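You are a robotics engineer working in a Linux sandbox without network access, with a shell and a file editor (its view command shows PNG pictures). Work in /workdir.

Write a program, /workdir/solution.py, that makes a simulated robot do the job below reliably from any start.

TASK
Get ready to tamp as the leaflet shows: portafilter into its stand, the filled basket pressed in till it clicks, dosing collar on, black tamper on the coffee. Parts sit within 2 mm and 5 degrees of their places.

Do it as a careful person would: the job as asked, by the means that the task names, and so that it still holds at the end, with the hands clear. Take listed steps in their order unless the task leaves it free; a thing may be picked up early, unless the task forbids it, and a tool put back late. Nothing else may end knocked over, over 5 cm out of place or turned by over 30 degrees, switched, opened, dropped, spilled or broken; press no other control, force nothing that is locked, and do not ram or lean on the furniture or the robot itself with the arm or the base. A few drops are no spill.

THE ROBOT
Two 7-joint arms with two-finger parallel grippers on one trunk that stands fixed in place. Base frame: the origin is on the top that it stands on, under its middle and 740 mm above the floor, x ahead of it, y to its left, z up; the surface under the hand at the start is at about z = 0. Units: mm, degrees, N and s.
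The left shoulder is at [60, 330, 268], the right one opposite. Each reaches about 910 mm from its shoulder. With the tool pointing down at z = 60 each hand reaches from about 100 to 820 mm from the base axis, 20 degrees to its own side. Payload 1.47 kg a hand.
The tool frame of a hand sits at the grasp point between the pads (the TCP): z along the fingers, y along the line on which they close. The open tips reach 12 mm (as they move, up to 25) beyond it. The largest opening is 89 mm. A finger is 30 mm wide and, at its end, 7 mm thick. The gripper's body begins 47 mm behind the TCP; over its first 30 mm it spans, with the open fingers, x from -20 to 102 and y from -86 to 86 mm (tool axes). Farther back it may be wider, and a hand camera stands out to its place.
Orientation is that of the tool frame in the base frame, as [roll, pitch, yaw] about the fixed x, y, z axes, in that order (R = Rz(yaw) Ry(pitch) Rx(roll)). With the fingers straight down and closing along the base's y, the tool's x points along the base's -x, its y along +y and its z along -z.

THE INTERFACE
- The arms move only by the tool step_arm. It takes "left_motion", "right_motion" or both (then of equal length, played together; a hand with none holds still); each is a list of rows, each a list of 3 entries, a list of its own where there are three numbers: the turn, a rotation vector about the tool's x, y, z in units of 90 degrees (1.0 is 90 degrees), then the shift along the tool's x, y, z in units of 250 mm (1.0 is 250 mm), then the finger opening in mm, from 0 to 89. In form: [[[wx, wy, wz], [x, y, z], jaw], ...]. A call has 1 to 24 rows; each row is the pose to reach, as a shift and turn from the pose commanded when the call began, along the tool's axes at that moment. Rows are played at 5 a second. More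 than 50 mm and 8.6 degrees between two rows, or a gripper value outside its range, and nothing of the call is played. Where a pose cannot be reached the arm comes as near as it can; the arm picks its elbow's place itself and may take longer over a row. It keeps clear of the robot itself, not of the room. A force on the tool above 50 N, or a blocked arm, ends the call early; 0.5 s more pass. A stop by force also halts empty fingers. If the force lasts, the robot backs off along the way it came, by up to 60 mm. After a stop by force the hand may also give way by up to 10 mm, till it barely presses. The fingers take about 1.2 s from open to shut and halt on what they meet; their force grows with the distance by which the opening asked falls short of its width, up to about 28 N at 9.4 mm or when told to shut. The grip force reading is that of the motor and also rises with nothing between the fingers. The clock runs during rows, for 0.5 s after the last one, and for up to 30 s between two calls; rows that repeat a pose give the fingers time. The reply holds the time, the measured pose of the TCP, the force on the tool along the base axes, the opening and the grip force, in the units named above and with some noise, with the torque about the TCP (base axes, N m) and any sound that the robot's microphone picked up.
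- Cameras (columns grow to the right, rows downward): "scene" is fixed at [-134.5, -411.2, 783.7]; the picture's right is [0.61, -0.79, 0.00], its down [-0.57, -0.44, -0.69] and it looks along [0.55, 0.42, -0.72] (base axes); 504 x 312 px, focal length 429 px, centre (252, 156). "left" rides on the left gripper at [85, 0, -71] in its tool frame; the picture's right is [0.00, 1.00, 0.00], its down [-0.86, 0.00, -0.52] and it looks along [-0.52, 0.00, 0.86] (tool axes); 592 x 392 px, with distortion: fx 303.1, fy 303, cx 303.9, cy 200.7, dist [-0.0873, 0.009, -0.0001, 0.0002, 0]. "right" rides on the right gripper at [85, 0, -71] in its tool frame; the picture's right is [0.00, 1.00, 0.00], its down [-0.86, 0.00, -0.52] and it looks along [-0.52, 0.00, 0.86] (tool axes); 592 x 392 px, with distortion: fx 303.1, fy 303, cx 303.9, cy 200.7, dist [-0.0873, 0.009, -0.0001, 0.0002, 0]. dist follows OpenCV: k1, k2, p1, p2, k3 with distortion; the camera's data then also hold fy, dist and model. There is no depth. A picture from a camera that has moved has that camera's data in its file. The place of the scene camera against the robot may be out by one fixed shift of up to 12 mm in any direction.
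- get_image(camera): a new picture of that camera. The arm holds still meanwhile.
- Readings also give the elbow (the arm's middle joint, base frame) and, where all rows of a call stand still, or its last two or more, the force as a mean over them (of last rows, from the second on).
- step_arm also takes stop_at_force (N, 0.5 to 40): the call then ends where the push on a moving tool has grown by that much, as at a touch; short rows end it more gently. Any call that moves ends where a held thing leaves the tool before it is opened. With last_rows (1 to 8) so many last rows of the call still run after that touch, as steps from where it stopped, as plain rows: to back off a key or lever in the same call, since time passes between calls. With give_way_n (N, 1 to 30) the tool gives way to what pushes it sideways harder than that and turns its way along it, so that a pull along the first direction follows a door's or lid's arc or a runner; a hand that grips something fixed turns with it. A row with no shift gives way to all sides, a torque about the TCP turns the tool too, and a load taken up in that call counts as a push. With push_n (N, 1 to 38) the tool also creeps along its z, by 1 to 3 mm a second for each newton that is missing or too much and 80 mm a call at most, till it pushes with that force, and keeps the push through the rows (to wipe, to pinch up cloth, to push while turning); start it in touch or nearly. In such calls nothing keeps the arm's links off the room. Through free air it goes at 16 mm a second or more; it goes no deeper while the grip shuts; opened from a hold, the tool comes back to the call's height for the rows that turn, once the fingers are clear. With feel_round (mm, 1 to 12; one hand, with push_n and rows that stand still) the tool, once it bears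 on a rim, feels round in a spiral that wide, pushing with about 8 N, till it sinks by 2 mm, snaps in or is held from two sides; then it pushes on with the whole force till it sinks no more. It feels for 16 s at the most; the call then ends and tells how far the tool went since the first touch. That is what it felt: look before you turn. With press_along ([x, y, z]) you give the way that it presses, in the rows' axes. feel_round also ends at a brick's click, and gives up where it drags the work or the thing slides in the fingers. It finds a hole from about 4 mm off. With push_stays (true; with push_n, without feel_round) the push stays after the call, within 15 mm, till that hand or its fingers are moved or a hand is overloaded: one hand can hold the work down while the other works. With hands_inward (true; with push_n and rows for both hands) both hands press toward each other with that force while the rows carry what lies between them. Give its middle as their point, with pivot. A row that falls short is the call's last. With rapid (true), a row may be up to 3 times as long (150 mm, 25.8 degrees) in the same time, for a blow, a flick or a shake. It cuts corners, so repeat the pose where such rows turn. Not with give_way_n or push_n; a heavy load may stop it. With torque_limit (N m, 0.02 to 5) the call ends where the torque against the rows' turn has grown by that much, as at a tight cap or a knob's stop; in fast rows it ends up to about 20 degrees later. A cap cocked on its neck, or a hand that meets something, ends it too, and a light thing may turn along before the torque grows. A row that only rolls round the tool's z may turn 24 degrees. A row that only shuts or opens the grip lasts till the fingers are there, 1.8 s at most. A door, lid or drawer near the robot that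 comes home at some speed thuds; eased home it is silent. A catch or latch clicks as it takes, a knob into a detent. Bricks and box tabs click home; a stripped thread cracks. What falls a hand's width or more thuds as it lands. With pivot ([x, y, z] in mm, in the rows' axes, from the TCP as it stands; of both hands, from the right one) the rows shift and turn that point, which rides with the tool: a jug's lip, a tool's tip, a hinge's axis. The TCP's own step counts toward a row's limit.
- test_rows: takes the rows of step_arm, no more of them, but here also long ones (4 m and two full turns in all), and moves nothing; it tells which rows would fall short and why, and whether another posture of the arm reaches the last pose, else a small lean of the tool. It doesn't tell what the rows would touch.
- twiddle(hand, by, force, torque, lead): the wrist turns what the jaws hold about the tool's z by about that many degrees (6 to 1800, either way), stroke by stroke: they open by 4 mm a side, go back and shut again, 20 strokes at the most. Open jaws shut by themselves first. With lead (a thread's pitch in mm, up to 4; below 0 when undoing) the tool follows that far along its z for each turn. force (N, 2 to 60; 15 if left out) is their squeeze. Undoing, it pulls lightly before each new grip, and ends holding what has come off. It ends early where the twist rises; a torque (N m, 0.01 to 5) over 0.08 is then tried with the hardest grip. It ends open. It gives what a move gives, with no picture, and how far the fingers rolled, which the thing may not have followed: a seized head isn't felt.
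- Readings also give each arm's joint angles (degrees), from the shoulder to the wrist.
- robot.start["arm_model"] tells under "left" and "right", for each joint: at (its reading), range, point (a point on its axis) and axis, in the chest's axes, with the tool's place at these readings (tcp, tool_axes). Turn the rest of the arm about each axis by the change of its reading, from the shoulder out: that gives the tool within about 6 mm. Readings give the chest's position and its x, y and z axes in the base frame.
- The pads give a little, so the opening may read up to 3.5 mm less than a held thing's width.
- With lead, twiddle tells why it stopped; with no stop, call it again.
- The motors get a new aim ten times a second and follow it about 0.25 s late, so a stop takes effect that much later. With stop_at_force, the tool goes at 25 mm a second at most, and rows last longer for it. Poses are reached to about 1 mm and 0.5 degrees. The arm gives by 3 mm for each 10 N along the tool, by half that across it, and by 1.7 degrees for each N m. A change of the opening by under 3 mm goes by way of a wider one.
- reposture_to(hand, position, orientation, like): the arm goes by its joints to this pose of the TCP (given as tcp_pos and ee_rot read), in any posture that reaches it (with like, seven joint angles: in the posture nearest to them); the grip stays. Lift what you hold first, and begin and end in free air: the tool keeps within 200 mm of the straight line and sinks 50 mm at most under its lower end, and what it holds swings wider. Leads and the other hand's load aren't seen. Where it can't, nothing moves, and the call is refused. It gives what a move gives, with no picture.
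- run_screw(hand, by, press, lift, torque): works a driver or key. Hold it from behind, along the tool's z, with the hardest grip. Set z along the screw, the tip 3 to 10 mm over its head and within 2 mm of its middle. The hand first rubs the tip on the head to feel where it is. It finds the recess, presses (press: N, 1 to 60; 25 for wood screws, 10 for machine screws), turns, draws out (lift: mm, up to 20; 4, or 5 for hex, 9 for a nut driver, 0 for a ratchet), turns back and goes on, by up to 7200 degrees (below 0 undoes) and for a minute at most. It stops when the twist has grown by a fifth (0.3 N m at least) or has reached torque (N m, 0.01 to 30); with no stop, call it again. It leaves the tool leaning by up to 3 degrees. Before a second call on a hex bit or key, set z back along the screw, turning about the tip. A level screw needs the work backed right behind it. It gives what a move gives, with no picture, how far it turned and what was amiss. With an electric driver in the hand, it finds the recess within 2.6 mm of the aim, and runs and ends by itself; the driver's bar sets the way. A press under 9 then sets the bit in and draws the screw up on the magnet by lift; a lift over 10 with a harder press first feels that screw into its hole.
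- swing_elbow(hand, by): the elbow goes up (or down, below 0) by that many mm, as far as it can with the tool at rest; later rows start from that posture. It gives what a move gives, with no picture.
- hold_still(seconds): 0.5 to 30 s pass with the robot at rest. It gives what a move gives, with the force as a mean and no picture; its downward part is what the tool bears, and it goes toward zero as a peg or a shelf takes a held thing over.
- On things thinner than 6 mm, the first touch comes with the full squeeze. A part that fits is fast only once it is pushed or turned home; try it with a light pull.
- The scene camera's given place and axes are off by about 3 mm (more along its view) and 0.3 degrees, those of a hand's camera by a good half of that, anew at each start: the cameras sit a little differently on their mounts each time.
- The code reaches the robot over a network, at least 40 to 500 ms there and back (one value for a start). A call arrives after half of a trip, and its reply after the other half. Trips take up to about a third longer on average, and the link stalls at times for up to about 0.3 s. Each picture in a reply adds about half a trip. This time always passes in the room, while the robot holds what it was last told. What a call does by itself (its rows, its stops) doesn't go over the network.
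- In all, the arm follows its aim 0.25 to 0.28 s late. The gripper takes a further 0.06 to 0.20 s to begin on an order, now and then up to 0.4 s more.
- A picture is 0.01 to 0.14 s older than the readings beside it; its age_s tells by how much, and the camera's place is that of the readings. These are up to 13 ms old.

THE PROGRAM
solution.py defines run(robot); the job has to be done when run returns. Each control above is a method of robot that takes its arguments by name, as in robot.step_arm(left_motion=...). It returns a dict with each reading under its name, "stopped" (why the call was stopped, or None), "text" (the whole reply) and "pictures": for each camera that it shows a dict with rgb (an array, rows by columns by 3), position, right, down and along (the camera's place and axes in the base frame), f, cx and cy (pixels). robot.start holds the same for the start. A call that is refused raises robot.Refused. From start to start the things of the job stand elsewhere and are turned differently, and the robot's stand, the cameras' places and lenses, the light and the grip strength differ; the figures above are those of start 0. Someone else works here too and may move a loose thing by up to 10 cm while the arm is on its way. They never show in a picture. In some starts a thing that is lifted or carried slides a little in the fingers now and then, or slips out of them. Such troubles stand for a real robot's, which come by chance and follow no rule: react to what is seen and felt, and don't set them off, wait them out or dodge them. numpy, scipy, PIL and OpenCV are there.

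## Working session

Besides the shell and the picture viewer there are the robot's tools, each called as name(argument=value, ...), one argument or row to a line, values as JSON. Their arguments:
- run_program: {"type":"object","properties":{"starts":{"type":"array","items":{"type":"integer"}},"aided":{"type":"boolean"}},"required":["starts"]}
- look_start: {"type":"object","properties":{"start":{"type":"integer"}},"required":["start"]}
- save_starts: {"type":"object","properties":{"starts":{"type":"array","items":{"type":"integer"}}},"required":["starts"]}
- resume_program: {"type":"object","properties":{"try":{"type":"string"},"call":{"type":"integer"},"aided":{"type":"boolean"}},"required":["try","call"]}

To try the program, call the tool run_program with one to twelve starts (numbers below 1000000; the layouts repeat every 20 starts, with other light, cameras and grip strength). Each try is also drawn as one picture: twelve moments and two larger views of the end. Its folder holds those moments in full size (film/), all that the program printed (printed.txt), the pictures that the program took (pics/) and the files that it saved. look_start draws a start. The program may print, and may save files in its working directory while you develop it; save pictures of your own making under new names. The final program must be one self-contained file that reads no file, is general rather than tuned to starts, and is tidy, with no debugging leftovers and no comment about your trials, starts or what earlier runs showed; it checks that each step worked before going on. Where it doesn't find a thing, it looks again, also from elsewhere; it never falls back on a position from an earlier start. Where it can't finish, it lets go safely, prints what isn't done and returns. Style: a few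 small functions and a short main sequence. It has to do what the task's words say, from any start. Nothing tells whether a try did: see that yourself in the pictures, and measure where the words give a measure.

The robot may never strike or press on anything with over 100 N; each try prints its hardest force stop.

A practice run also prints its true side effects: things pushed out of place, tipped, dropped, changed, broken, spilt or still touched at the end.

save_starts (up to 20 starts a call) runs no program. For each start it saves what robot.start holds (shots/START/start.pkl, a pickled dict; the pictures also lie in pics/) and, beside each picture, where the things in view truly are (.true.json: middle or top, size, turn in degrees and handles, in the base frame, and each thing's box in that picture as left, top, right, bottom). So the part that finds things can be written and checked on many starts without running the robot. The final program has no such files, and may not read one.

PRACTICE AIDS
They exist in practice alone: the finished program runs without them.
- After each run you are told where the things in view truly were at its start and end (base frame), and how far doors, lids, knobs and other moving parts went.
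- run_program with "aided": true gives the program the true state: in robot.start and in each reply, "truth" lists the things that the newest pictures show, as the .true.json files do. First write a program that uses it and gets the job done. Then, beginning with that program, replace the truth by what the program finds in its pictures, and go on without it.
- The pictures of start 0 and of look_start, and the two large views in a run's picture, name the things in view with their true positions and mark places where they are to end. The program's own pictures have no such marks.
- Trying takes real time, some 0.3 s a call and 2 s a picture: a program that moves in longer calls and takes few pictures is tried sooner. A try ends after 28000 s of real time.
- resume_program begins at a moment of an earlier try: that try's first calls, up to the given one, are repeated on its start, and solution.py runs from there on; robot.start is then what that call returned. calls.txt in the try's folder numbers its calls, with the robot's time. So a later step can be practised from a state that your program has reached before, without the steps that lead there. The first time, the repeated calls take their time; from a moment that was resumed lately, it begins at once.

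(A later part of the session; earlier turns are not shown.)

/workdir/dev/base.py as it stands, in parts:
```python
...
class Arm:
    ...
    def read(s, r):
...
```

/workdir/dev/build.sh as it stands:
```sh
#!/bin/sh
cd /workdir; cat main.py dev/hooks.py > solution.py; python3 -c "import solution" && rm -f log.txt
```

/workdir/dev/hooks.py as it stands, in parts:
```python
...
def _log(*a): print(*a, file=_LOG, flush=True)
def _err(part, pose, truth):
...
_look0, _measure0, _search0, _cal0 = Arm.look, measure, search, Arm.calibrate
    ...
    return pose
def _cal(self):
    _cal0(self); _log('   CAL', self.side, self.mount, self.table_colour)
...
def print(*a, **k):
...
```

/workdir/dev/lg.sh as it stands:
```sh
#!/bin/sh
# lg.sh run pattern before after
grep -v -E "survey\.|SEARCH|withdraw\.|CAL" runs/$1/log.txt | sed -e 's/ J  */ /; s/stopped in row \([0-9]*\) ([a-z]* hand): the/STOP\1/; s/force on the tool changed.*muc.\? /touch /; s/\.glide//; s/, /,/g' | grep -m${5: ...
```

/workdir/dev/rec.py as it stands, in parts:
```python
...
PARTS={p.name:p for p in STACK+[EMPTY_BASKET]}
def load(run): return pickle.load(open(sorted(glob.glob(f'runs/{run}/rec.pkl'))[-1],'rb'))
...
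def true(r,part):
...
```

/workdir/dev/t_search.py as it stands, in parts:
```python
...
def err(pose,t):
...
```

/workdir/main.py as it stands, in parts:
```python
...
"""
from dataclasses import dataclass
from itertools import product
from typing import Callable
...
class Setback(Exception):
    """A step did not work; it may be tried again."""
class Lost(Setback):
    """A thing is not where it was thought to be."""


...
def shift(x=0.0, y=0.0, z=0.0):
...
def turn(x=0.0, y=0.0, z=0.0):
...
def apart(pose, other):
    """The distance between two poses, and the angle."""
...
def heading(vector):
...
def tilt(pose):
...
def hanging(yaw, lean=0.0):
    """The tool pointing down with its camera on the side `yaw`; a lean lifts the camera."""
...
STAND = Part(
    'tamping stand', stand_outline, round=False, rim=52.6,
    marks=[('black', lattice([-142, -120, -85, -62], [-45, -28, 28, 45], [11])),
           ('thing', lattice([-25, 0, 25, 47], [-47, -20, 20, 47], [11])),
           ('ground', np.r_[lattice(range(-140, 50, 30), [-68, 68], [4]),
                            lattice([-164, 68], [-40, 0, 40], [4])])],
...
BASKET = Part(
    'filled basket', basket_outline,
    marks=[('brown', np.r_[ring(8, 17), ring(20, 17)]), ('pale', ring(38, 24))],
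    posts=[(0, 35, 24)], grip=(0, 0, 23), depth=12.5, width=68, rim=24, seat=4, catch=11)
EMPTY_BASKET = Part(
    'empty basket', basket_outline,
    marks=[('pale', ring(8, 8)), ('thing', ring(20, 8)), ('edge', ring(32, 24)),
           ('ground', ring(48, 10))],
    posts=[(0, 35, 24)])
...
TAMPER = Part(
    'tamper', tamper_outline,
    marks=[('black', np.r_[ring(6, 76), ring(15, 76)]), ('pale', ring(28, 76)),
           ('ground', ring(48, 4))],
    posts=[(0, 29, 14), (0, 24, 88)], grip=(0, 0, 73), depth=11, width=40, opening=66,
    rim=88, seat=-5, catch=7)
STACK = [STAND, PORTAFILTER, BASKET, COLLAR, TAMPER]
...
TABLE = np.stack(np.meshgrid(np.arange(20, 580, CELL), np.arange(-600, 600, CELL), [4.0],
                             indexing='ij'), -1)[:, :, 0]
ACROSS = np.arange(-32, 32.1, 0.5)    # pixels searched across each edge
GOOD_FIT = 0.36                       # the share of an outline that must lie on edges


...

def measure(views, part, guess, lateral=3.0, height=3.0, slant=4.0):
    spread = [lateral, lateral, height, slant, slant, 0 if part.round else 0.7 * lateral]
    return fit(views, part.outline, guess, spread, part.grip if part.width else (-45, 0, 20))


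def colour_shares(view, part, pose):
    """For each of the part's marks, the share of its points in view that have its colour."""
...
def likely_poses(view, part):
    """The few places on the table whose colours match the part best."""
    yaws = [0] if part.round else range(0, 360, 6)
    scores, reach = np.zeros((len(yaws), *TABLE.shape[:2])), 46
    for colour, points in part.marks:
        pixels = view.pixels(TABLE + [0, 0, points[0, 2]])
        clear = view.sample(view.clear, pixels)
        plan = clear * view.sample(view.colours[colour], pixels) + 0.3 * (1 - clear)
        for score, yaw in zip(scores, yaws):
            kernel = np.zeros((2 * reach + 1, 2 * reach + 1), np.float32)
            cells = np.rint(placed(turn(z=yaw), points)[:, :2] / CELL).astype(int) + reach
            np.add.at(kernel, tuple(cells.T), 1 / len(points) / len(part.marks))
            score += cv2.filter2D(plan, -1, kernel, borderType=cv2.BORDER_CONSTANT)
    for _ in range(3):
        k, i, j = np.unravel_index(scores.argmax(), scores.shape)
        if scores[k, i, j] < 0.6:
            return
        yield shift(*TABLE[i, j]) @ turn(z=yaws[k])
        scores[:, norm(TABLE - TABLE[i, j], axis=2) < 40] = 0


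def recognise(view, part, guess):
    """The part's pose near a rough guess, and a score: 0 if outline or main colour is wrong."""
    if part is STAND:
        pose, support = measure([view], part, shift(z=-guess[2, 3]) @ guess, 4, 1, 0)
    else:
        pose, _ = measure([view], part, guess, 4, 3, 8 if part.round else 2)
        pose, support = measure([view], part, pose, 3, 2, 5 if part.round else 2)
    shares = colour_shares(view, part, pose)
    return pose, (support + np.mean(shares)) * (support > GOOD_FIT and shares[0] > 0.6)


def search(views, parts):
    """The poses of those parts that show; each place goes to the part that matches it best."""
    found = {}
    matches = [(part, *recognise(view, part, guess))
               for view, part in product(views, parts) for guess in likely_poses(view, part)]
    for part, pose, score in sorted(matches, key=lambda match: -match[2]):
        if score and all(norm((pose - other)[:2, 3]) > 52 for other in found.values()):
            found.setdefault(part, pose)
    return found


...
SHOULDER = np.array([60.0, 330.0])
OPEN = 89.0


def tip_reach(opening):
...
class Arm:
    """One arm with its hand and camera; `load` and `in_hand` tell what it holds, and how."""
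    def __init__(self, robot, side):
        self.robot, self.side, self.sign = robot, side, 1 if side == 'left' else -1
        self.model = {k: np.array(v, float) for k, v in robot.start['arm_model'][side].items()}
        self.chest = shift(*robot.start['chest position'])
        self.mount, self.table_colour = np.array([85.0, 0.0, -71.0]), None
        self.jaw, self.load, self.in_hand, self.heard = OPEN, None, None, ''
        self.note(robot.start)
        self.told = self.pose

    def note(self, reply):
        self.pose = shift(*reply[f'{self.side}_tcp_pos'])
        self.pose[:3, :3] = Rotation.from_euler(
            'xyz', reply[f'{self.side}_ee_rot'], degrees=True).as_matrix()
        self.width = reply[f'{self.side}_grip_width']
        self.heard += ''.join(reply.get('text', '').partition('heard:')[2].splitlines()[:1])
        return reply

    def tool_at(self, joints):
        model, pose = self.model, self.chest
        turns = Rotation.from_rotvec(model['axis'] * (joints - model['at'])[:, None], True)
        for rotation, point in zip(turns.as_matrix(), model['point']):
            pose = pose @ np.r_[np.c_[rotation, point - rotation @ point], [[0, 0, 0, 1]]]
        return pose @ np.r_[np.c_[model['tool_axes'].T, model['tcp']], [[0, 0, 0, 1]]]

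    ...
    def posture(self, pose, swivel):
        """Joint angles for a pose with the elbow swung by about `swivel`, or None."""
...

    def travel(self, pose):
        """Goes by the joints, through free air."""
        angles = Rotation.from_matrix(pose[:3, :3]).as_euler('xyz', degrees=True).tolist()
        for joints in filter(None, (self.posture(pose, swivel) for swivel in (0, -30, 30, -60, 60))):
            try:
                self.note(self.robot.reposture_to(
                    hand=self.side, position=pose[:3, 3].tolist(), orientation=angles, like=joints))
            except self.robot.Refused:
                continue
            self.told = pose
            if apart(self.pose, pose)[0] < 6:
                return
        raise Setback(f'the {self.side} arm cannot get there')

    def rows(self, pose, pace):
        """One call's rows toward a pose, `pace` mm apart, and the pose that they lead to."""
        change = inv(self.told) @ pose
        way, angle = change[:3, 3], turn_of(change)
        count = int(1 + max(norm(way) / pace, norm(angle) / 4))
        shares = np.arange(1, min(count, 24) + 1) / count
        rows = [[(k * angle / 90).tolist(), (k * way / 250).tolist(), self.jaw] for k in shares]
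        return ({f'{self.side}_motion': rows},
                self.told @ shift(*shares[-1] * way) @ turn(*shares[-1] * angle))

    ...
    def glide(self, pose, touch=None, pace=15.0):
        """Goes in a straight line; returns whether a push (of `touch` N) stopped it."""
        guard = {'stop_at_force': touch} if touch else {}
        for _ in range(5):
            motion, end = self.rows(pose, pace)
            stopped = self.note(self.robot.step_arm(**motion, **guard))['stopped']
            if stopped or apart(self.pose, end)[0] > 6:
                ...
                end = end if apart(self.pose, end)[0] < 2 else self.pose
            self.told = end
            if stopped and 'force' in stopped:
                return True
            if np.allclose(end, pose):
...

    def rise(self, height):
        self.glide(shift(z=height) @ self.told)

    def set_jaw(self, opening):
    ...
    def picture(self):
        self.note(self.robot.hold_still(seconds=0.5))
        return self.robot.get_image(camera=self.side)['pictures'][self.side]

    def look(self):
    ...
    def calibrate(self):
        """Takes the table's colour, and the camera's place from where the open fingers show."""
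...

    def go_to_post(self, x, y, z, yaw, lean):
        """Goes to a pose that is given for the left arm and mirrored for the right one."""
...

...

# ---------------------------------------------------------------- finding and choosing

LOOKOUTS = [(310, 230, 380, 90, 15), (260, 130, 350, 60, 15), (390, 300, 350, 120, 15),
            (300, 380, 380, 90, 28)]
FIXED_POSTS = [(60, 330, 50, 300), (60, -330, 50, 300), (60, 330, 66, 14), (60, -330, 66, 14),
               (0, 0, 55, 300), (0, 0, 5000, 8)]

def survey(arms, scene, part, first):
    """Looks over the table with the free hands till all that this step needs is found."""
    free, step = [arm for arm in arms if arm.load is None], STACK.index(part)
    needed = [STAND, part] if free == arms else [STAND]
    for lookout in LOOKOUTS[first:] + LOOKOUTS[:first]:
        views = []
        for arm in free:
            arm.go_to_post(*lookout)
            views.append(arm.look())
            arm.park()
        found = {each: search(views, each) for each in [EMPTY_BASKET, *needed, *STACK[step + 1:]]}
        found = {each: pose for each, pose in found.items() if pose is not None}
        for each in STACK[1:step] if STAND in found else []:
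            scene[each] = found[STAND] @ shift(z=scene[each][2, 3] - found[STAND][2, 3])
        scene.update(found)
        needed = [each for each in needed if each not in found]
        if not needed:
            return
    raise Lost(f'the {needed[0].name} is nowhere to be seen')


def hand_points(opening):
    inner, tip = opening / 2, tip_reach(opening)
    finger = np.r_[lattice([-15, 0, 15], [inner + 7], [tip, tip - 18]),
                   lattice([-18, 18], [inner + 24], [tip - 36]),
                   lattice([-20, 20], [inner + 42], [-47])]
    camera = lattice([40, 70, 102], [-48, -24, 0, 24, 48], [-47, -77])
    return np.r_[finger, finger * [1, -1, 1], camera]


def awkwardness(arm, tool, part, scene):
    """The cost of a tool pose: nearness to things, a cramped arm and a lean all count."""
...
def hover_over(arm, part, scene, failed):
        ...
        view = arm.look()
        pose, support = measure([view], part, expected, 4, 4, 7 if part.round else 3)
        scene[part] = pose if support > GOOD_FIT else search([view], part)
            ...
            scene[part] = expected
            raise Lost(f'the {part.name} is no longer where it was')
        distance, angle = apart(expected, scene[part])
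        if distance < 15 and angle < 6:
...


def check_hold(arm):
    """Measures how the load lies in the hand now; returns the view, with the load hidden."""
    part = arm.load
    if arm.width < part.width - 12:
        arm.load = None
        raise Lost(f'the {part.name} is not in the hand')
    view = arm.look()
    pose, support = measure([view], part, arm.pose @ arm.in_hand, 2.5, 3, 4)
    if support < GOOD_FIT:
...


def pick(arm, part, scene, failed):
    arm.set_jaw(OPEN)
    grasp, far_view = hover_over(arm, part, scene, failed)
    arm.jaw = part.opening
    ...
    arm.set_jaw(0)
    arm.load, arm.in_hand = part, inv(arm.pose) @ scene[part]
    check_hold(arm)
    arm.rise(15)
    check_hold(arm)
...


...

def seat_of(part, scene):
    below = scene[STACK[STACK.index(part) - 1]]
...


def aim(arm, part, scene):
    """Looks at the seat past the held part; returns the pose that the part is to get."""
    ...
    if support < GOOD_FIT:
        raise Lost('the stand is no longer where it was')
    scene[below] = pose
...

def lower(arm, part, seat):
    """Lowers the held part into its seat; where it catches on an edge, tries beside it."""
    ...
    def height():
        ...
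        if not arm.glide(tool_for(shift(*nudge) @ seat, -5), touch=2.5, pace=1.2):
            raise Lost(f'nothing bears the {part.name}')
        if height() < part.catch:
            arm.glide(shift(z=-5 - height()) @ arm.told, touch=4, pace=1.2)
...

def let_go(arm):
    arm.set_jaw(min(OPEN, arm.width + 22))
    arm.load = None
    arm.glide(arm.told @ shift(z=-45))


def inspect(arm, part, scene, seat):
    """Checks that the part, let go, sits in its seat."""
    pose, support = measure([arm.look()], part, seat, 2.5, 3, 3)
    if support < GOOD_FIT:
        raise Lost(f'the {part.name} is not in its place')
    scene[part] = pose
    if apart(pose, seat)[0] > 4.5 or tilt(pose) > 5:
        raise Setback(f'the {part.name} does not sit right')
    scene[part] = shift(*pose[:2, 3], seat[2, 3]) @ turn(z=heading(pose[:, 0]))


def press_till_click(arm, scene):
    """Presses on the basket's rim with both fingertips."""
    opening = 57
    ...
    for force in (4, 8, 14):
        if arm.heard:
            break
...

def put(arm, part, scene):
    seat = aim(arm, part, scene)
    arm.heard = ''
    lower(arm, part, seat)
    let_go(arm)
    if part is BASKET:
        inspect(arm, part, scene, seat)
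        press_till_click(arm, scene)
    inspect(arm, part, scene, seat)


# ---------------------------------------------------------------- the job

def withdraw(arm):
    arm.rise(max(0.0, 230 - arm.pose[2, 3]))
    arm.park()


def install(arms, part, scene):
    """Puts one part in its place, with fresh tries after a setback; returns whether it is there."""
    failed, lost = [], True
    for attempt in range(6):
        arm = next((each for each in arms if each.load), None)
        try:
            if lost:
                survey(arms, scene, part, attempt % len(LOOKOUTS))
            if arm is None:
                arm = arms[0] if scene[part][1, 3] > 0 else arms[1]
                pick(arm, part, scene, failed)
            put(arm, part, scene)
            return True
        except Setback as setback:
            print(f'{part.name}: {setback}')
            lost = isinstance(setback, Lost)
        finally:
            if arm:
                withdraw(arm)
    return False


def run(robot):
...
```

View /workdir/pics/a.png

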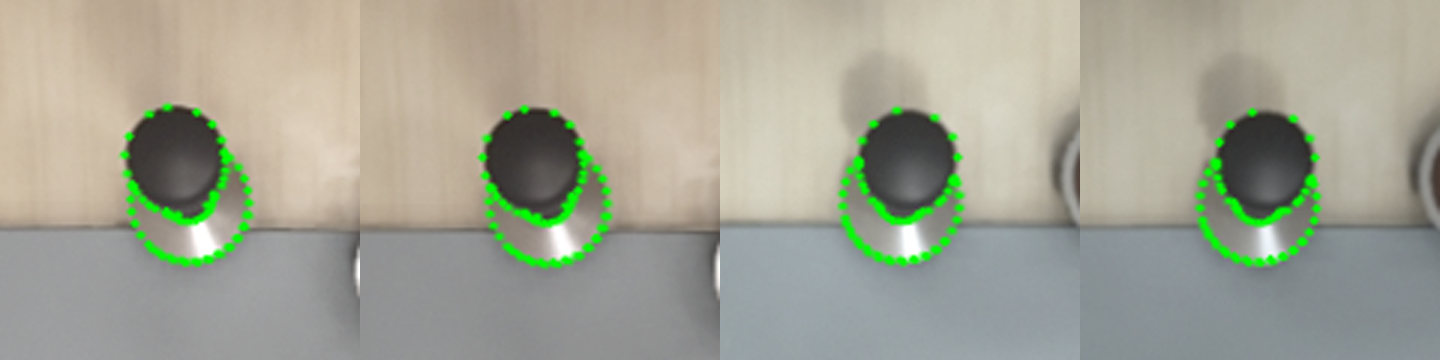

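```bash
cd /workdir; python3 - <<'EOF'
s=open('main.py').read()
def sub(a,b,new):
    global s
    i=s.index(a); j=s.index(b,i) if b else len(s); s=s[:i]+new+s[j:]
def rep(a,b):
    global s
    assert s.count(a)==1,(s.count(a),a); s=s.replace(a,b)
rep("from dataclasses import dataclass\n","from contextlib import suppress\nfrom dataclasses import dataclass\n")
rep('''    """A thing is not where it was thought to be."""
''','''    """A part is not where it was thought to be."""

    def __init__(self, part, why='is no longer where it was'):
        super().__init__(f'the {part.name} {why}')
        self.part = part
''')
rep("GOOD_FIT = 0.36                       # the share of an outline that must lie on edges\n",
"""GOOD_FIT = 0.34                       # the share of an outline that must lie on edges
SLANTS = [turn(z=yaw) @ turn(x=12) @ turn(z=-yaw) for yaw in range(0, 360, 72)]
""")
sub('def recognise','def search','''def recognise(view, part, guess):
    """The part's pose near a rough guess, and a score: 0 if outline or colours are wrong."""
    if part is STAND:
        fits = [measure([view], part, shift(z=-guess[2, 3]) @ guess, 4, 1, 0)]
    else:
        grip = shift(*part.grip)
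        starts = [guess] + [guess @ grip @ slant @ inv(grip) for slant in SLANTS if part.round]
        fits = [measure([view], part, start, 4, 3, 5 if part.round else 3) for start in starts]
    pose, support = max(fits, key=lambda found: found[1])
    shares = colour_shares(view, part, pose)
    return pose, (support + np.mean(shares)) * (support > GOOD_FIT and shares[0] > 0.65)


''')
rep("if score and all(","if score > 1.1 and all(")
rep("self.jaw, self.load, self.in_hand, self.heard = OPEN, None, None, ''\n        self.note(robot.start)\n        self.told = self.pose\n",
    "self.jaw, self.load, self.in_hand, self.clicked = OPEN, None, None, False\n        self.note(robot.start)\n        self.told = self.took_at = self.pose\n")
sub("        self.heard += ","    def tool_at",'''        sound = reply.get('text', '').partition('heard:')[2].partition('\\n')[0]
        self.clicked |= 'snap' in sound or 'click' in sound
        return reply

    def mind_load(self):
        if self.load and self.width < self.load.width - 12:
            part, self.load = self.load, None
            raise Lost(part, 'is not in the hand')

''')
sub("    def travel","    def rows",'''    def travel(self, pose):
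        """Goes by the joints, through free air."""
        angles = Rotation.from_matrix(pose[:3, :3]).as_euler('xyz', degrees=True).tolist()
        postures = filter(None, (self.posture(pose, swivel) for swivel in (0, -30, 30, -60, 60)))
        while self.told is not pose:
            joints = next(postures, None)
            if joints is None:
                raise Setback(f'the {self.side} arm cannot get there')
            with suppress(self.robot.Refused):
                self.note(self.robot.reposture_to(hand=self.side, position=pose[:3, 3].tolist(),
                                                  orientation=angles, like=joints))
                self.told = pose if apart(self.pose, pose)[0] < 6 else self.pose
                self.mind_load()

''')
rep("""            self.told = end
            if stopped and""","""            self.told = end
            self.mind_load()
            if stopped and""")
rep("    def rise(self, height):",'''    def feel_in(self):
        """Feels round on the edge that the load stands on, till it sinks in."""
        down = (self.told[:3, :3].T @ [0, 0, -1]).tolist()
        still = {f'{self.side}_motion': [[[0, 0, 0], [0, 0, 0], self.jaw]] * 3}
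        self.note(self.robot.step_arm(**still, push_n=4, feel_round=3, press_along=down))
        self.told = self.pose
        self.mind_load()

    def rise(self, height):''')
rep("        self.note(self.robot.hold_still(seconds=0.5))\n","        self.note(self.robot.hold_still(seconds=0.5))\n        self.mind_load()\n")
sub("    def go_to_post","# ---------------------------------------------------------------- finding",'''    def station(self, x, y, z, yaw, lean):
        """A pose that is given for the left arm and mirrored for the right one."""
        return shift(x, self.sign * y, z) @ hanging(self.sign * yaw, lean)

    def withdraw(self):
        """Rises clear of all things and goes to rest at its own side."""
        if self.told[2, 3] < 225:
            self.rise(230 - self.told[2, 3])
        if self.load is None and self.jaw != OPEN:
            self.set_jaw(OPEN)
        if not np.allclose(self.told, self.station(*REST)):
            self.travel(self.station(*REST))


''')
rep("OPEN = 89.0\n","OPEN = 89.0\nREST = (330, 480, 340, 90, 15)\n")
sub("LOOKOUTS =","FIXED_POSTS","""LOOKOUTS = [(310, 255, 390, 90, 19), (300, 380, 380, 90, 28), (260, 130, 350, 60, 15),
            (390, 300, 350, 120, 15)]
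""")
sub("def survey","def hand_points",'''def survey(arms, scene, part, first):
    """Looks over the table with the free hands, from place after place, till all is found."""
    step, loads = STACK.index(part), [arm.load for arm in arms]
    loose = [each for each in [EMPTY_BASKET, *STACK[step:]] if each not in loads]
    for arm in arms:
        arm.withdraw()
    for lookout in LOOKOUTS[first:] + LOOKOUTS[:first]:
        views = []
        for arm in (arm for arm in arms if arm.load is None):
            arm.travel(arm.station(*lookout))
            views.append(arm.look())
            arm.withdraw()
        found = search(views, [STAND, *loose])
        scene.update({each: found[each] for each in loose if each in found})
        if STAND in found and STAND not in scene:
            scene[STAND] = found[STAND]
            for each in STACK[1:step]:
                scene[each] = seat_of(each, scene)
        if all(each in scene for each in STACK):
            return
    for each in (STAND, part):
        if each not in scene:
            raise Lost(each, 'is nowhere to be seen')


def seat_of(part, scene):
    below = scene[STACK[STACK.index(part) - 1]]
    return shift(*below[:3, 3] + [0, 0, part.seat]) @ turn(z=heading(below[:, 0]))


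''')
sub("        pose, support = measure([view], part, expected","        distance, angle","""        scene[part], score = recognise(view, part, expected)
        if not score:
            scene[part] = search([view], [part, EMPTY_BASKET]).get(part)
            if scene[part] is None:
                raise Lost(part)
""")
rep("""    part = arm.load
    if arm.width < part.width - 12:
        arm.load = None
        raise Lost(f'the {part.name} is not in the hand')
    view = arm.look()
""","""    part, view = arm.load, arm.look()
""")
rep("    arm.set_jaw(OPEN)\n    grasp, far_view","    grasp, far_view")
rep("raise Lost(f'the {part.name} is no longer where it was')","raise Lost(part)")
rep("    arm.load, arm.in_hand = part, inv(arm.pose) @ scene[part]\n","    arm.load, arm.in_hand = part, inv(arm.pose) @ scene[part]\n    arm.took_at, arm.clicked = arm.told, False\n")
i=s.rindex("def seat_of"); j=s.index("def aim"); s=s[:i]+s[j:]
rep("raise Lost('the stand is no longer where it was')","raise Lost(STAND)")
rep("""            raise Lost(f'nothing bears the {part.name}')
""","""            raise Lost(STAND)
        if part is TAMPER and part.catch < height() < 22:
            arm.feel_in()
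""")
sub("def let_go","def press_till_click",'''def let_go(arm):
    if arm.load:
        arm.load = None
        arm.set_jaw(min(OPEN, arm.width + 22))
    arm.glide(arm.told @ shift(z=-45))
    arm.set_jaw(OPEN)


def inspect(arm, part, scene, seat):
    """Checks that the part, let go, sits in its seat."""
    scene[part], score = recognise(arm.look(), part, seat)
    if not score:
        raise Lost(part, 'is not in its place')
    if apart(scene[part], seat)[0] > 4.5 or tilt(scene[part]) > 5:
        raise Setback(f'the {part.name} does not sit right')
    scene[part] = shift(*scene[part][:2, 3], seat[2, 3]) @ turn(z=heading(scene[part][:, 0]))


''')
s=s.replace("arm.heard:","arm.clicked:")
sub("def put(",None,'''def put(arm, part, scene):
    seat = aim(arm, part, scene)
    try:
        lower(arm, part, seat)
    except Lost:
        if arm.load:    # else it has slipped, and may have dropped into its seat
            raise
    let_go(arm)
    if part is BASKET:
        inspect(arm, part, scene, seat)
        press_till_click(arm, scene)
    inspect(arm, part, scene, seat)


def put_back(arm):
    """Sets the load down where it was taken."""
    arm.rise(max(0.0, 230 - arm.told[2, 3]))
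    arm.travel(shift(z=130) @ arm.took_at)
    arm.glide(arm.took_at, touch=3)
    let_go(arm)


# ---------------------------------------------------------------- the job

def install(arms, part, scene):
    """Puts one part in its place, with fresh tries after a setback; returns whether it is there."""
    scene.pop(part, None)
    failed = []
    for attempt in range(8):
        try:
            if part not in scene or STAND not in scene:
                survey(arms, scene, part, attempt // 2 % len(LOOKOUTS))
            arm = next((each for each in arms if each.load), None)
            if arm is None:
                for each in arms:
                    each.withdraw()
                arm = arms[0] if scene[part][1, 3] > 0 else arms[1]
                pick(arm, part, scene, failed)
            put(arm, part, scene)
            return True
        except Setback as setback:
            print(f'{part.name}: {setback}')
            if isinstance(setback, Lost):
                scene.pop(setback.part, None)
    return False


def run(robot):
    arms, scene, to_do = [Arm(robot, 'left'), Arm(robot, 'right')], {}, STACK[1:]
    with suppress(Setback, robot.Refused):
        for arm in arms:
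            arm.withdraw()
            arm.calibrate()
        while to_do and install(arms, to_do[0], scene):
            to_do.pop(0)
    for arm in arms:
        with suppress(Setback, robot.Refused):
            if arm.load:
                put_back(arm)
        with suppress(Setback, robot.Refused):
            arm.withdraw()
    print('Not done: ' + ', '.join(part.name for part in to_do) if to_do else 'Ready to tamp.')
''')
open('main.py','w').write(s)

h=open('dev/hooks.py').read()
i=h.index("def measure(views"); j=h.index("def _cal(")
h=h[:i]+'''def _note_fit(views, part, guess, pose, sup, who):
    v = views[-1]; _REC[v.id]['clear'] = v.clear.astype(np.uint8)
    _REC[v.id]['fits'].append(dict(part=part.name, guess=guess, pose=pose, sup=sup, who=who, views=[x.id for x in views]))
    _log('   FIT', who, [x.id for x in views], part.name, f'{sup:.2f}', pose[:3, 3], f'tilt {tilt(pose):.1f}', 'moved', np.round(apart(pose, guess), 1), 'ERR', _err(part, pose, v.truth))
def _caller(): return [f.name for f in _tb.extract_stack()[:-2] if not f.name.startswith('<')][-1]
def measure(views, part, guess, *a, **k):
    pose, sup = _measure0(views, part, guess, *a, **k); who = _caller()
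    if who not in ('search', 'recognise'): _note_fit(views, part, guess, pose, sup, who)
    return pose, sup
_recognise0 = recognise
def recognise(view, part, guess):
    pose, sup = _recognise0(view, part, guess); who = _caller()
    if who != 'search': _note_fit([view], part, guess, pose, sup, who)
    return pose, sup
def search(views, parts):
    found = _search0(views, parts); truth = [t for v in views for t in v.truth]
    for part in parts:
        pose = found.get(part)
        _log('   SEARCH', [x.id for x in views], part.name, *([None] if pose is None else (pose[:3, 3], 'ERR', _err(part, pose, truth))))
    return found
'''+h[j:]
open('dev/hooks.py','w').write(h)
EOF
sed -i 's/survey\\.|SEARCH|withdraw\\.|CAL/survey\\.|SEARCH|withdraw|CAL/' dev/lg.sh; dev/build.sh; time python3 dev/t_s2.py '014_*'
```

```text
runs/014_start10 0 tamper MISSED [396.0, -448.0, 44.0] 0
runs/014_start10 10 tamper MISSED [396.0, -448.0, 44.0] 0
runs/014_start10 23 tamper MISSED [396.0, -448.0, 44.0] 0
runs/014_start10 33 tamper MISSED [396.0, -448.0, 44.0] 0
runs/014_start10 38 tamper MISSED [396.0, -448.0, 44.0] 0
runs/014_start12 0 empty basket MISSED [289.0, -142.0, 20.0] 0
runs/014_start12 16 tamper MISSED [347.0, -320.0, 49.0] 12
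runs/014_start13 0 empty basket MISSED [292.0, -146.0, 20.0] 0
runs/014_start14 37 tamper MISSED [394.0, -310.0, 49.0] 14
runs/014_start14 42 empty basket ERR [-1.9  5.  -7.5  0.   3.6] [280.0, -138.0, 20.0] 0
runs/014_start2 21 tamping stand ERR [-12.9  -1.4   0.1  -0.5   0. ] [302.0, 57.0, 28.0] 0
runs/014_start4 38 tamper MISSED [279.0, -366.0, 44.0] 0
runs/014_start4 44 tamping stand MISSED [265.0, 8.0, 28.0] 0
runs/014_start4 46 tamping stand MISSED [265.0, 8.0, 28.0] 0
runs/014_start4 46 empty basket ERR [ 0.1  6.  -7.2  0.   2.9] [230.0, -138.0, 20.0] 0
runs/014_start6 0 empty basket ERR [ 0.   5.4 -9.4  0.   4.3] [280.0, -39.0, 20.0] 0
runs/014_start8 31 empty basket ERR [-0.4  3.7 -7.8  0.   5.1] [226.0, -98.0, 20.0] 0
('dosing collar', True, False) 17 [114. 118. 126. 141. 151.]
('dosing collar', True, True) 31 [123. 133. 143. 156. 158.]
('empty basket', False, False) 41 [104. 109. 119. 137. 159.]
('empty basket', True, True) 50 [148. 152. 162. 184. 192.]
('filled basket', True, False) 5 [131. 133. 143. 147. 147.]
('filled basket', True, True) 21 [150. 156. 171. 182. 187.]
('portafilter', False, False) 2 [103. 104. 107. 110. 111.]
('portafilter', True, False) 4 [121. 122. 124. 128. 129.]
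('portafilter', True, True) 10 [134. 136. 152. 158. 158.]
('tamper', False, False) 5 [100. 104. 111. 112. 112.]
('tamper', True, True) 44 [146. 151. 158. 170. 174.]
('tamping stand', True, False) 67 [115. 122. 135. 143. 158.]
('tamping stand', True, True) 50 [130. 137. 147. 157. 165.]
real	2m11.662s
user	4m13.419s
sys	0m0.593s
```

```bash
cd /workdir; sed -i 's/if score > 1.1 and/if score > 1.15 and/' main.py; cat > dev/t_insp.py <<'EOF'
import sys; sys.path.insert(0,'dev')
from rec import *
from collections import defaultdict
S=defaultdict(list)
for run in sorted(glob.glob('runs/014_*')):
    for i,r in enumerate(pickle.load(open(run+'/rec.pkl','rb'))):
        for f in r['fits']:
            if f['who'] in ('inspect','hover_over'):
                part=PARTS[f['part']]; t=true(r,part)
                if t is None or norm(err(f['pose'],t)[:3])>12: continue
                p,s=recognise(view(r),part,f['guess']); e=err(p,t); e0=err(f['pose'],t)
                S[part.name,f['who']].append([s,norm(e[:2]),abs(e[2]),abs(e[4]),norm(e0[:2]),abs(e0[2]),abs(e0[4])])
for k,a in S.items():
    a=np.array(a); print(k,len(a),'min score %.2f'%a[:,0].min(),'new mean',a[:,1:4].mean(0),'max',a[:,1:4].max(0),'| old mean',a[:,4:].mean(0),'max',a[:,4:].max(0))
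EOF
time python3 dev/t_insp.py
```

```text
('portafilter', 'hover_over') 10 min score 1.26 new mean [0.7 1.9 2. ] max [1.2 4.2 5.1] | old mean [0.7 1.8 1.7] max [1.3 4.4 2.5]
('portafilter', 'inspect') 10 min score 1.08 new mean [0.8 0.5 0.7] max [1.3 1.4 1.2] | old mean [0.8 0.6 0.6] max [1.3 1.2 1.1]
('filled basket', 'hover_over') 15 min score 1.53 new mean [0.6 0.8 2. ] max [ 1.3  2.9 11.4] | old mean [0.7 1.  1.2] max [1.6 2.8 3.5]
('filled basket', 'inspect') 20 min score 1.24 new mean [0.7 0.7 0.8] max [1.5 1.7 1.5] | old mean [0.7 0.7 0.6] max [1.5 1.7 1.1]
('dosing collar', 'hover_over') 10 min score 1.36 new mean [0.7 1.5 1.3] max [1.1 2.3 2.4] | old mean [0.9 2.1 0.6] max [1.7 3.6 1.6]
('dosing collar', 'inspect') 10 min score 1.21 new mean [0.6 0.6 0.7] max [1.1 1.2 1.2] | old mean [0.5 0.4 0.5] max [1.1 1.1 0.9]
('tamper', 'hover_over') 17 min score 1.43 new mean [6.3 4.1 6.6] max [17.9 11.  23.8] | old mean [1.  1.8 1.1] max [2.3 3.7 4.4]
('tamper', 'inspect') 10 min score 1.00 new mean [3.1 2.1 4.2] max [12.1  8.2 19.6] | old mean [0.8 0.9 0.8] max [2.1 1.6 2.5]
real	0m26.169s
user	0m51.443s
sys	0m0.426s
```

```bash
cd /workdir; python3 - <<'EOF'
s=open('main.py').read()
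def sub(a,b,new):
    global s
    i=s.index(a); j=s.index(b,i) if b else len(s); s=s[:i]+new+s[j:]
def rep(a,b):
    global s
    assert s.count(a)==1,(s.count(a),a); s=s.replace(a,b)
sub('def recognise','def search','''def recognise(view, part, guess):
    """The part's pose near a rough guess, and a score: 0 if outline or colours are wrong."""
    if part is STAND:
        pose, support = measure([view], part, shift(z=-guess[2, 3]) @ guess, 4, 1, 0)
    else:
        pose, support = measure([view], part, guess, 3.5, 3, 5 if part.round else 3)
    shares = colour_shares(view, part, pose)
    if support < GOOD_FIT or shares[0] < 0.65:
        return pose, 0.0
    return pose, support + np.mean(shares) - 0.012 * tilt(pose)


''')
rep('''        yield shift(*TABLE[i, j]) @ turn(z=yaws[k])
''','''        for slant in SLANTS if part.round else SLANTS[:1]:
            yield shift(*TABLE[i, j] + grip) @ slant @ shift(*-grip) @ turn(z=yaws[k])
''')
rep('''    """The few places on the table whose colours match the part best."""
    yaws = [0] if part.round else range(0, 360, 6)
''','''    """The few places on the table whose colours match the part best, level and slanting."""
    yaws, grip = [0] if part.round else range(0, 360, 6), np.array(part.grip)
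''')
rep("SLANTS = [turn(z=yaw) @ turn(x=12) @ turn(z=-yaw) for yaw in range(0, 360, 72)]","SLANTS = [turn(), *(turn(z=yaw) @ turn(x=12) @ turn(z=-yaw) for yaw in range(0, 360, 72))]")
rep("score > 1.15","score > 1.1")
open('main.py','w').write(s)
t=open('dev/t_insp.py').read()
t=t.replace("                S[part","""                if f['who']=='hover_over':
                    q=search([view(r)],[part,EMPTY_BASKET]).get(part); e1=err(q,t) if q is not None else None
                    if q is None or norm(e1[:2])>4 or abs(e1[4])>5: print(run,i,part.name,e1)
                S[part""")
open('dev/t_insp.py','w').write(t)
EOF
time python3 dev/t_insp.py; time python3 dev/t_s2.py '014_*' | grep -v 'start10.*MISSED'
```

```text
runs/014_start10 12 filled basket [ -0.2   0.8  -1.7   0.  -16.7]
('portafilter', 'hover_over') 10 min score 1.28 new mean [0.7 1.5 1.7] max [1.2 4.4 3.8] | old mean [0.7 1.8 1.7] max [1.3 4.4 2.5]
('portafilter', 'inspect') 10 min score 1.09 new mean [0.9 0.7 0.6] max [1.2 1.4 1.1] | old mean [0.8 0.6 0.6] max [1.3 1.2 1.1]
('filled basket', 'hover_over') 15 min score 1.23 new mean [0.8 1.4 1.3] max [2.  3.  2.5] | old mean [0.7 1.  1.2] max [1.6 2.8 3.5]
('filled basket', 'inspect') 20 min score 1.22 new mean [0.8 0.6 0.6] max [1.7 1.9 1.5] | old mean [0.7 0.7 0.6] max [1.5 1.7 1.1]
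('dosing collar', 'hover_over') 10 min score 1.20 new mean [1.1 2.4 0.6] max [1.4 3.9 1.6] | old mean [0.9 2.1 0.6] max [1.7 3.6 1.6]
('dosing collar', 'inspect') 10 min score 1.18 new mean [0.6 0.6 0.5] max [1.  1.2 1.2] | old mean [0.5 0.4 0.5] max [1.1 1.1 0.9]
('tamper', 'hover_over') 17 min score 0.00 new mean [1.4 1.8 1. ] max [7.2 4.5 4.4] | old mean [1.  1.8 1.1] max [2.3 3.7 4.4]
('tamper', 'inspect') 10 min score 0.93 new mean [0.9 1.1 0.8] max [2.  2.5 2.7] | old mean [0.8 0.9 0.8] max [2.1 1.6 2.5]
runs/014_start12 0 empty basket MISSED [289.0, -142.0, 20.0] 0
runs/014_start12 16 tamper MISSED [347.0, -320.0, 49.0] 12
runs/014_start13 0 empty basket MISSED [292.0, -146.0, 20.0] 0
runs/014_start14 37 tamper MISSED [394.0, -310.0, 49.0] 14
runs/014_start2 21 tamping stand ERR [-12.9  -1.4   0.1  -0.5   0. ] [302.0, 57.0, 28.0] 0
runs/014_start4 38 tamper MISSED [279.0, -366.0, 44.0] 0
runs/014_start4 44 tamping stand MISSED [265.0, 8.0, 28.0] 0
runs/014_start4 46 tamping stand MISSED [265.0, 8.0, 28.0] 0
runs/014_start6 24 empty basket ERR [ 0.6  4.9 -9.5  0.   2.4] [280.0, -39.0, 20.0] 0
runs/014_start6 34 empty basket ERR [  0.5   6.3 -10.3   0.    1.7] [280.0, -39.0, 20.0] 0
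('dosing collar', True, False) 257 [ 99. 114. 129. 144. 156.]
('dosing collar', True, True) 31 [125. 134. 143. 154. 158.]
('empty basket', False, False) 204 [ 78.  94. 108. 123. 150.]
('empty basket', True, False) 252 [102. 135. 149. 165. 182.]
('empty basket', True, True) 50 [143. 148. 158. 178. 185.]
('filled basket', True, False) 135 [ 93. 122. 148. 169. 177.]
('filled basket', True, True) 21 [135. 145. 168. 180. 180.]
('portafilter', False, False) 1 [103. 103. 103. 103. 103.]
('portafilter', True, False) 4 [117. 118. 121. 126. 128.]
('portafilter', True, True) 10 [134. 135. 147. 153. 156.]
('tamper', False, False) 6 [71. 78. 86. 88. 88.]
('tamper', True, False) 204 [ 95. 118. 149. 161. 172.]
('tamper', True, True) 44 [137. 141. 155. 162. 172.]
('tamping stand', True, False) 67 [115. 122. 135. 143. 158.]
('tamping stand', True, True) 50 [130. 137. 147. 157. 165.]
real	1m8.306s
user	2m13.436s
sys	0m0.132s

real	2m23.659s
user	4m36.736s
sys	0m0.269s
```

```bash
cd /workdir; dev/build.sh; cat > dev/sum.py <<'EOF'
import sys,glob,re
for run in sorted(r for a in sys.argv[1:] for r in glob.glob('runs/'+a)):
    L=open(run+'/log.txt').read().split('\n')
    tries={}
    for l in L:
        m=re.match(r'   FIT check_hold \[\d+\] (.*?) 0',l)
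        if m: tries[m[1][:4]]=tries.get(m[1][:4],0)+1
    touches=[l.split()[0]+':'+l.split()[2] for l in L if 'force on the tool' in l and not re.search('lower|press_till',l)]
    print(run[5:],'calls',[l.split()[:2] for l in L if re.match(r'\d+ \d',l)][-1],'holds',list(tries.values()),'feel',sum('feel_in' in l for l in L),'touch',touches,[l[4:] for l in L if l.startswith('!!!') and 'Ready' not in l], 'OK' if any('Ready' in l for l in L) else 'FAIL')
EOF
```

```text
(no output)
```

run_program(
  starts=[15,17,18,19,12,13,4,10],
  aided=true,
)

```text
start 15: the program ran to its end; ended at 353 s after 198 calls; force stops 0; side effects: none; picture: runs/016_start15/film.png
truly, at the start (base frame, mm): tamping stand middle [331.0, 17.0, 28.0], turned -92.0 degrees; bottomless portafilter middle [332.0, 288.0, 21.0], turned -102.0 degrees; dosing collar middle [371.0, -104.0, 22.0], turned 167.0 degrees; black tamper middle [370.0, -202.0, 52.0], turned -46.0 degrees; filled coffee basket middle [240.0, -253.0, 20.0], turned 25.0 degrees; tamping parts board middle [340.0, 202.0, 4.0], turned -87.0 degrees; tamping leaflet middle [607.0, -45.0, 133.0], turned -86.0 degrees; tamping fittings board middle [340.0, -190.0, 4.0], turned -90.0 degrees; empty filter basket middle [280.0, -138.0, 20.0], turned -90.0 degrees
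truly, at the end (base frame, mm): tamping stand middle [331.0, 17.0, 28.0], turned -92.0 degrees; bottomless portafilter middle [314.0, 18.0, 53.0], turned -91.0 degrees; dosing collar middle [379.0, 16.0, 75.0], turned 166.0 degrees; black tamper middle [380.0, 17.0, 100.0], turned -33.0 degrees; filled coffee basket middle [379.0, 16.0, 56.0], turned 53.0 degrees; green t-shirt middle [252.0, 633.0, 44.0], its own corners (two of the hem, then the upper outer ends) [[244.0, 727.0, 4.0], [271.0, 623.0, 2.0], [123.0, 714.0, 12.0], [312.0, 702.0, 1.0]], the middle of its top edge [220.0, 523.0, 4.0], 12% lying open; tamping parts board middle [340.0, 202.0, 4.0], turned -87.0 degrees; tamping fittings board middle [340.0, -190.0, 4.0], turned -90.0 degrees
filled basket: the filled basket is no longer where it was
Ready to tamp.

start 17: the program ran to its end; ended at 405 s after 238 calls; force stops 0; side effects: none; picture: runs/016_start17/film.png
truly, at the start (base frame, mm): tamping stand middle [282.0, 24.0, 28.0], turned -89.0 degrees; bottomless portafilter middle [303.0, 312.0, 21.0], turned 124.0 degrees; dosing collar middle [388.0, -94.0, 20.0], turned -91.0 degrees; black tamper middle [364.0, -202.0, 52.0], turned -157.0 degrees; filled coffee basket middle [195.0, -243.0, 20.0], turned -35.0 degrees; tamping fittings board middle [285.0, -186.0, 4.0], turned -90.0 degrees; tamping leaflet middle [560.0, 10.0, 133.0], turned -90.0 degrees; empty filter basket middle [225.0, -133.0, 20.0], turned -90.0 degrees; tamping parts board middle [311.0, 229.0, 4.0], turned -83.0 degrees
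truly, at the end (base frame, mm): tamping stand middle [282.0, 24.0, 28.0], turned -89.0 degrees; bottomless portafilter middle [265.0, 23.0, 53.0], turned -89.0 degrees; dosing collar middle [331.0, 24.0, 75.0], turned -87.0 degrees; black tamper middle [331.0, 25.0, 100.0], turned -137.0 degrees; filled coffee basket middle [331.0, 25.0, 56.0], turned -32.0 degrees; green t-shirt middle [202.0, 633.0, 44.0], its own corners (two of the hem, then the upper outer ends) [[194.0, 727.0, 4.0], [221.0, 623.0, 2.0], [73.0, 714.0, 12.0], [262.0, 702.0, 1.0]], the middle of its top edge [170.0, 523.0, 4.0], 12% lying open; tamping parts board middle [311.0, 229.0, 4.0], turned -83.0 degrees; tamping fittings board middle [285.0, -186.0, 4.0], turned -90.0 degrees
portafilter: the portafilter is not in the hand
dosing collar: the dosing collar is not in the hand
Ready to tamp.

start 18: the program ran to its end; ended at 348 s after 197 calls; force stops 0; side effects: none; picture: runs/016_start18/film.png
truly, at the start (base frame, mm): tamping stand middle [351.0, 10.0, 28.0], turned -91.0 degrees; bottomless portafilter middle [260.0, 335.0, 19.0], turned -9.0 degrees; dosing collar middle [223.0, -328.0, 18.0], turned -132.0 degrees; black tamper middle [470.0, -276.0, 52.0], turned -44.0 degrees; filled coffee basket middle [172.0, -197.0, 12.0], turned -117.0 degrees; tamping leaflet middle [609.0, 24.0, 133.0], turned -88.0 degrees; tamping parts board middle [347.0, 220.0, 4.0], turned -88.0 degrees; tamping fittings board middle [359.0, -193.0, 4.0], turned -89.0 degrees; empty filter basket middle [298.0, -142.0, 20.0], turned -89.0 degrees
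truly, at the end (base frame, mm): tamping stand middle [351.0, 10.0, 28.0], turned -91.0 degrees; bottomless portafilter middle [334.0, 10.0, 53.0], turned -92.0 degrees; dosing collar middle [399.0, 7.0, 75.0], turned -74.0 degrees; black tamper middle [400.0, 7.0, 100.0], turned -28.0 degrees; filled coffee basket middle [399.0, 8.0, 56.0], turned -60.0 degrees; green t-shirt middle [252.0, 633.0, 44.0], its own corners (two of the hem, then the upper outer ends) [[244.0, 727.0, 4.0], [271.0, 623.0, 2.0], [123.0, 714.0, 12.0], [312.0, 702.0, 1.0]], the middle of its top edge [220.0, 523.0, 4.0], 12% lying open; tamping parts board middle [347.0, 220.0, 4.0], turned -88.0 degrees; tamping fittings board middle [359.0, -193.0, 4.0], turned -89.0 degrees
Ready to tamp.

start 19: the program ran to its end; ended at 278 s after 181 calls; force stops 0; side effects: none; picture: runs/016_start19/film.png
truly, at the start (base frame, mm): tamping stand middle [322.0, 18.0, 28.0], turned -83.0 degrees; bottomless portafilter middle [243.0, 324.0, 19.0], turned -37.0 degrees; dosing collar middle [426.0, -107.0, 22.0], turned -173.0 degrees; black tamper middle [426.0, -235.0, 52.0], turned -136.0 degrees; filled coffee basket middle [247.0, -264.0, 20.0], turned 95.0 degrees; tamping leaflet middle [596.0, 81.0, 133.0], turned -94.0 degrees; tamping parts board middle [330.0, 228.0, 4.0], turned -89.0 degrees; tamping fittings board middle [340.0, -190.0, 4.0], turned -90.0 degrees; empty filter basket middle [280.0, -138.0, 20.0], turned -90.0 degrees
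truly, at the end (base frame, mm): tamping stand middle [322.0, 18.0, 28.0], turned -83.0 degrees; bottomless portafilter middle [303.0, 15.0, 53.0], turned -82.0 degrees; dosing collar middle [367.0, 24.0, 75.0], turned -180.0 degrees; black tamper middle [368.0, 25.0, 100.0], turned -113.0 degrees; filled coffee basket middle [368.0, 24.0, 56.0], turned 59.0 degrees; green t-shirt middle [252.0, 633.0, 44.0], its own corners (two of the hem, then the upper outer ends) [[244.0, 727.0, 4.0], [271.0, 623.0, 2.0], [123.0, 714.0, 12.0], [312.0, 702.0, 1.0]], the middle of its top edge [220.0, 523.0, 4.0], 12% lying open; tamping parts board middle [329.0, 229.0, 4.0], turned -89.0 degrees; tamping fittings board middle [340.0, -190.0, 4.0], turned -90.0 degrees
Ready to tamp.

start 12: the program ran to its end; ended at 331 s after 181 calls; force stops 0; side effects: none; picture: runs/016_start12/film.png
truly, at the start (base frame, mm): tamping stand middle [371.0, 2.0, 28.0], turned 82.0 degrees; bottomless portafilter middle [303.0, 297.0, 21.0], turned -149.0 degrees; dosing collar middle [132.0, -172.0, 14.0], turned -87.0 degrees; black tamper middle [347.0, -320.0, 49.0], turned -115.0 degrees; filled coffee basket middle [234.0, -280.0, 20.0], turned -146.0 degrees; tamping leaflet middle [610.0, 64.0, 133.0], turned -90.0 degrees; tamping fittings board middle [348.0, -195.0, 4.0], turned -91.0 degrees; tamping parts board middle [350.0, 226.0, 4.0], turned -79.0 degrees; empty filter basket middle [289.0, -142.0, 20.0], turned -91.0 degrees
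truly, at the end (base frame, mm): tamping stand middle [371.0, 2.0, 28.0], turned 82.0 degrees; bottomless portafilter middle [389.0, -2.0, 53.0], turned 81.0 degrees; dosing collar middle [323.0, 8.0, 75.0], turned -81.0 degrees; black tamper middle [324.0, 8.0, 100.0], turned -95.0 degrees; filled coffee basket middle [324.0, 8.0, 56.0], turned -144.0 degrees; green t-shirt middle [252.0, 633.0, 44.0], its own corners (two of the hem, then the upper outer ends) [[244.0, 727.0, 4.0], [271.0, 623.0, 2.0], [123.0, 714.0, 12.0], [312.0, 702.0, 1.0]], the middle of its top edge [220.0, 523.0, 4.0], 12% lying open; tamping parts board middle [350.0, 226.0, 4.0], turned -79.0 degrees; tamping fittings board middle [348.0, -195.0, 4.0], turned -91.0 degrees
Ready to tamp.

start 13: the program ran to its end; ended at 293 s after 184 calls; force stops 0; side effects: none; picture: runs/016_start13/film.png
truly, at the start (base frame, mm): tamping stand middle [313.0, 13.0, 28.0], turned -100.0 degrees; bottomless portafilter middle [237.0, 202.0, 19.0], turned 87.0 degrees; dosing collar middle [406.0, -165.0, 22.0], turned -99.0 degrees; black tamper middle [366.0, -288.0, 52.0], turned -57.0 degrees; filled coffee basket middle [225.0, -306.0, 17.0], turned -176.0 degrees; tamping leaflet middle [603.0, 26.0, 133.0], turned -90.0 degrees; tamping fittings board middle [344.0, -206.0, 4.0], turned -99.0 degrees; empty filter basket middle [292.0, -146.0, 20.0], turned -99.0 degrees; tamping parts board middle [363.0, 212.0, 4.0], turned -89.0 degrees
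truly, at the end (base frame, mm): tamping stand middle [313.0, 13.0, 28.0], turned -100.0 degrees; bottomless portafilter middle [296.0, 15.0, 53.0], turned -99.0 degrees; dosing collar middle [361.0, 4.0, 75.0], turned -93.0 degrees; black tamper middle [360.0, 5.0, 100.0], turned -36.0 degrees; filled coffee basket middle [360.0, 4.0, 56.0], turned -169.0 degrees; green t-shirt middle [252.0, 633.0, 44.0], its own corners (two of the hem, then the upper outer ends) [[244.0, 727.0, 4.0], [271.0, 623.0, 2.0], [123.0, 714.0, 12.0], [312.0, 702.0, 1.0]], the middle of its top edge [220.0, 523.0, 4.0], 12% lying open; tamping parts board middle [363.0, 212.0, 4.0], turned -89.0 degrees; tamping fittings board middle [344.0, -206.0, 4.0], turned -99.0 degrees
Ready to tamp.

start 4: the program ran to its end; ended at 217 s after 121 calls; force stops 0; side effects: none; picture: runs/016_start4/film.png
truly, at the start (base frame, mm): tamping stand middle [265.0, 8.0, 28.0], turned -97.0 degrees; bottomless portafilter middle [229.0, 282.0, 21.0], turned -38.0 degrees; dosing collar middle [391.0, -150.0, 22.0], turned 104.0 degrees; black tamper middle [292.0, -313.0, 49.0], turned 47.0 degrees; filled coffee basket middle [183.0, -315.0, 17.0], turned -139.0 degrees; tamping leaflet middle [569.0, -50.0, 133.0], turned -91.0 degrees; tamping parts board middle [309.0, 216.0, 4.0], turned -90.0 degrees; tamping fittings board middle [290.0, -190.0, 4.0], turned -90.0 degrees; empty filter basket middle [230.0, -138.0, 20.0], turned -90.0 degrees
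truly, at the end (base frame, mm): tamping stand middle [265.0, 8.0, 28.0], turned -97.0 degrees; bottomless portafilter middle [198.0, 289.0, 21.0], turned 164.0 degrees; dosing collar middle [391.0, -150.0, 22.0], turned 104.0 degrees; black tamper middle [292.0, -313.0, 49.0], turned 47.0 degrees; filled coffee basket middle [183.0, -315.0, 17.0], turned -139.0 degrees; green t-shirt middle [202.0, 633.0, 44.0], its own corners (two of the hem, then the upper outer ends) [[194.0, 727.0, 4.0], [221.0, 623.0, 2.0], [73.0, 714.0, 12.0], [262.0, 702.0, 1.0]], the middle of its top edge [170.0, 523.0, 4.0], 12% lying open; tamping parts board middle [309.0, 215.0, 4.0], turned -90.0 degrees; tamping fittings board middle [290.0, -190.0, 4.0], turned -90.0 degrees
portafilter: the tamping stand is no longer where it was
portafilter: the tamping stand is no longer where it was
portafilter: the tamping stand is no longer where it was
portafilter: the tamping stand is no longer where it was
portafilter: the tamping stand is no longer where it was
portafilter: the tamping stand is no longer where it was
portafilter: the tamping stand is no longer where it was
portafilter: the tamping stand is no longer where it was
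Not done: portafilter, filled basket, dosing collar, tamper

start 10: the program ran to its end; ended at 322 s after 215 calls; force stops 0; side effects: none; picture: runs/016_start10/film.png
truly, at the start (base frame, mm): tamping stand middle [343.0, -83.0, 28.0], turned -95.0 degrees; bottomless portafilter middle [382.0, 136.0, 21.0], turned 131.0 degrees; dosing collar middle [422.0, -209.0, 22.0], turned -77.0 degrees; black tamper middle [396.0, -448.0, 44.0], turned 102.0 degrees; filled coffee basket middle [236.0, -406.0, 19.0], turned -117.0 degrees; tamping leaflet middle [607.0, -50.0, 133.0], turned -90.0 degrees; tamping fittings board middle [341.0, -293.0, 4.0], turned -88.0 degrees; empty filter basket middle [279.0, -243.0, 20.0], turned -88.0 degrees; tamping parts board middle [331.0, 121.0, 4.0], turned -97.0 degrees
truly, at the end (base frame, mm): tamping stand middle [343.0, -83.0, 28.0], turned -95.0 degrees; bottomless portafilter middle [326.0, -83.0, 53.0], turned -95.0 degrees; dosing collar middle [391.0, -89.0, 75.0], turned -82.0 degrees; black tamper middle [391.0, -88.0, 100.0], turned 111.0 degrees; filled coffee basket middle [391.0, -89.0, 56.0], turned -93.0 degrees; green t-shirt middle [253.0, 533.0, 44.0], its own corners (two of the hem, then the upper outer ends) [[244.0, 627.0, 4.0], [272.0, 523.0, 2.0], [124.0, 614.0, 12.0], [312.0, 602.0, 1.0]], the middle of its top edge [220.0, 423.0, 4.0], 12% lying open; tamping fittings board middle [341.0, -293.0, 4.0], turned -88.0 degrees; empty filter basket middle [279.0, -243.0, 20.0], turned -88.0 degrees
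filled basket: the filled basket does not sit right
Ready to tamp.
```

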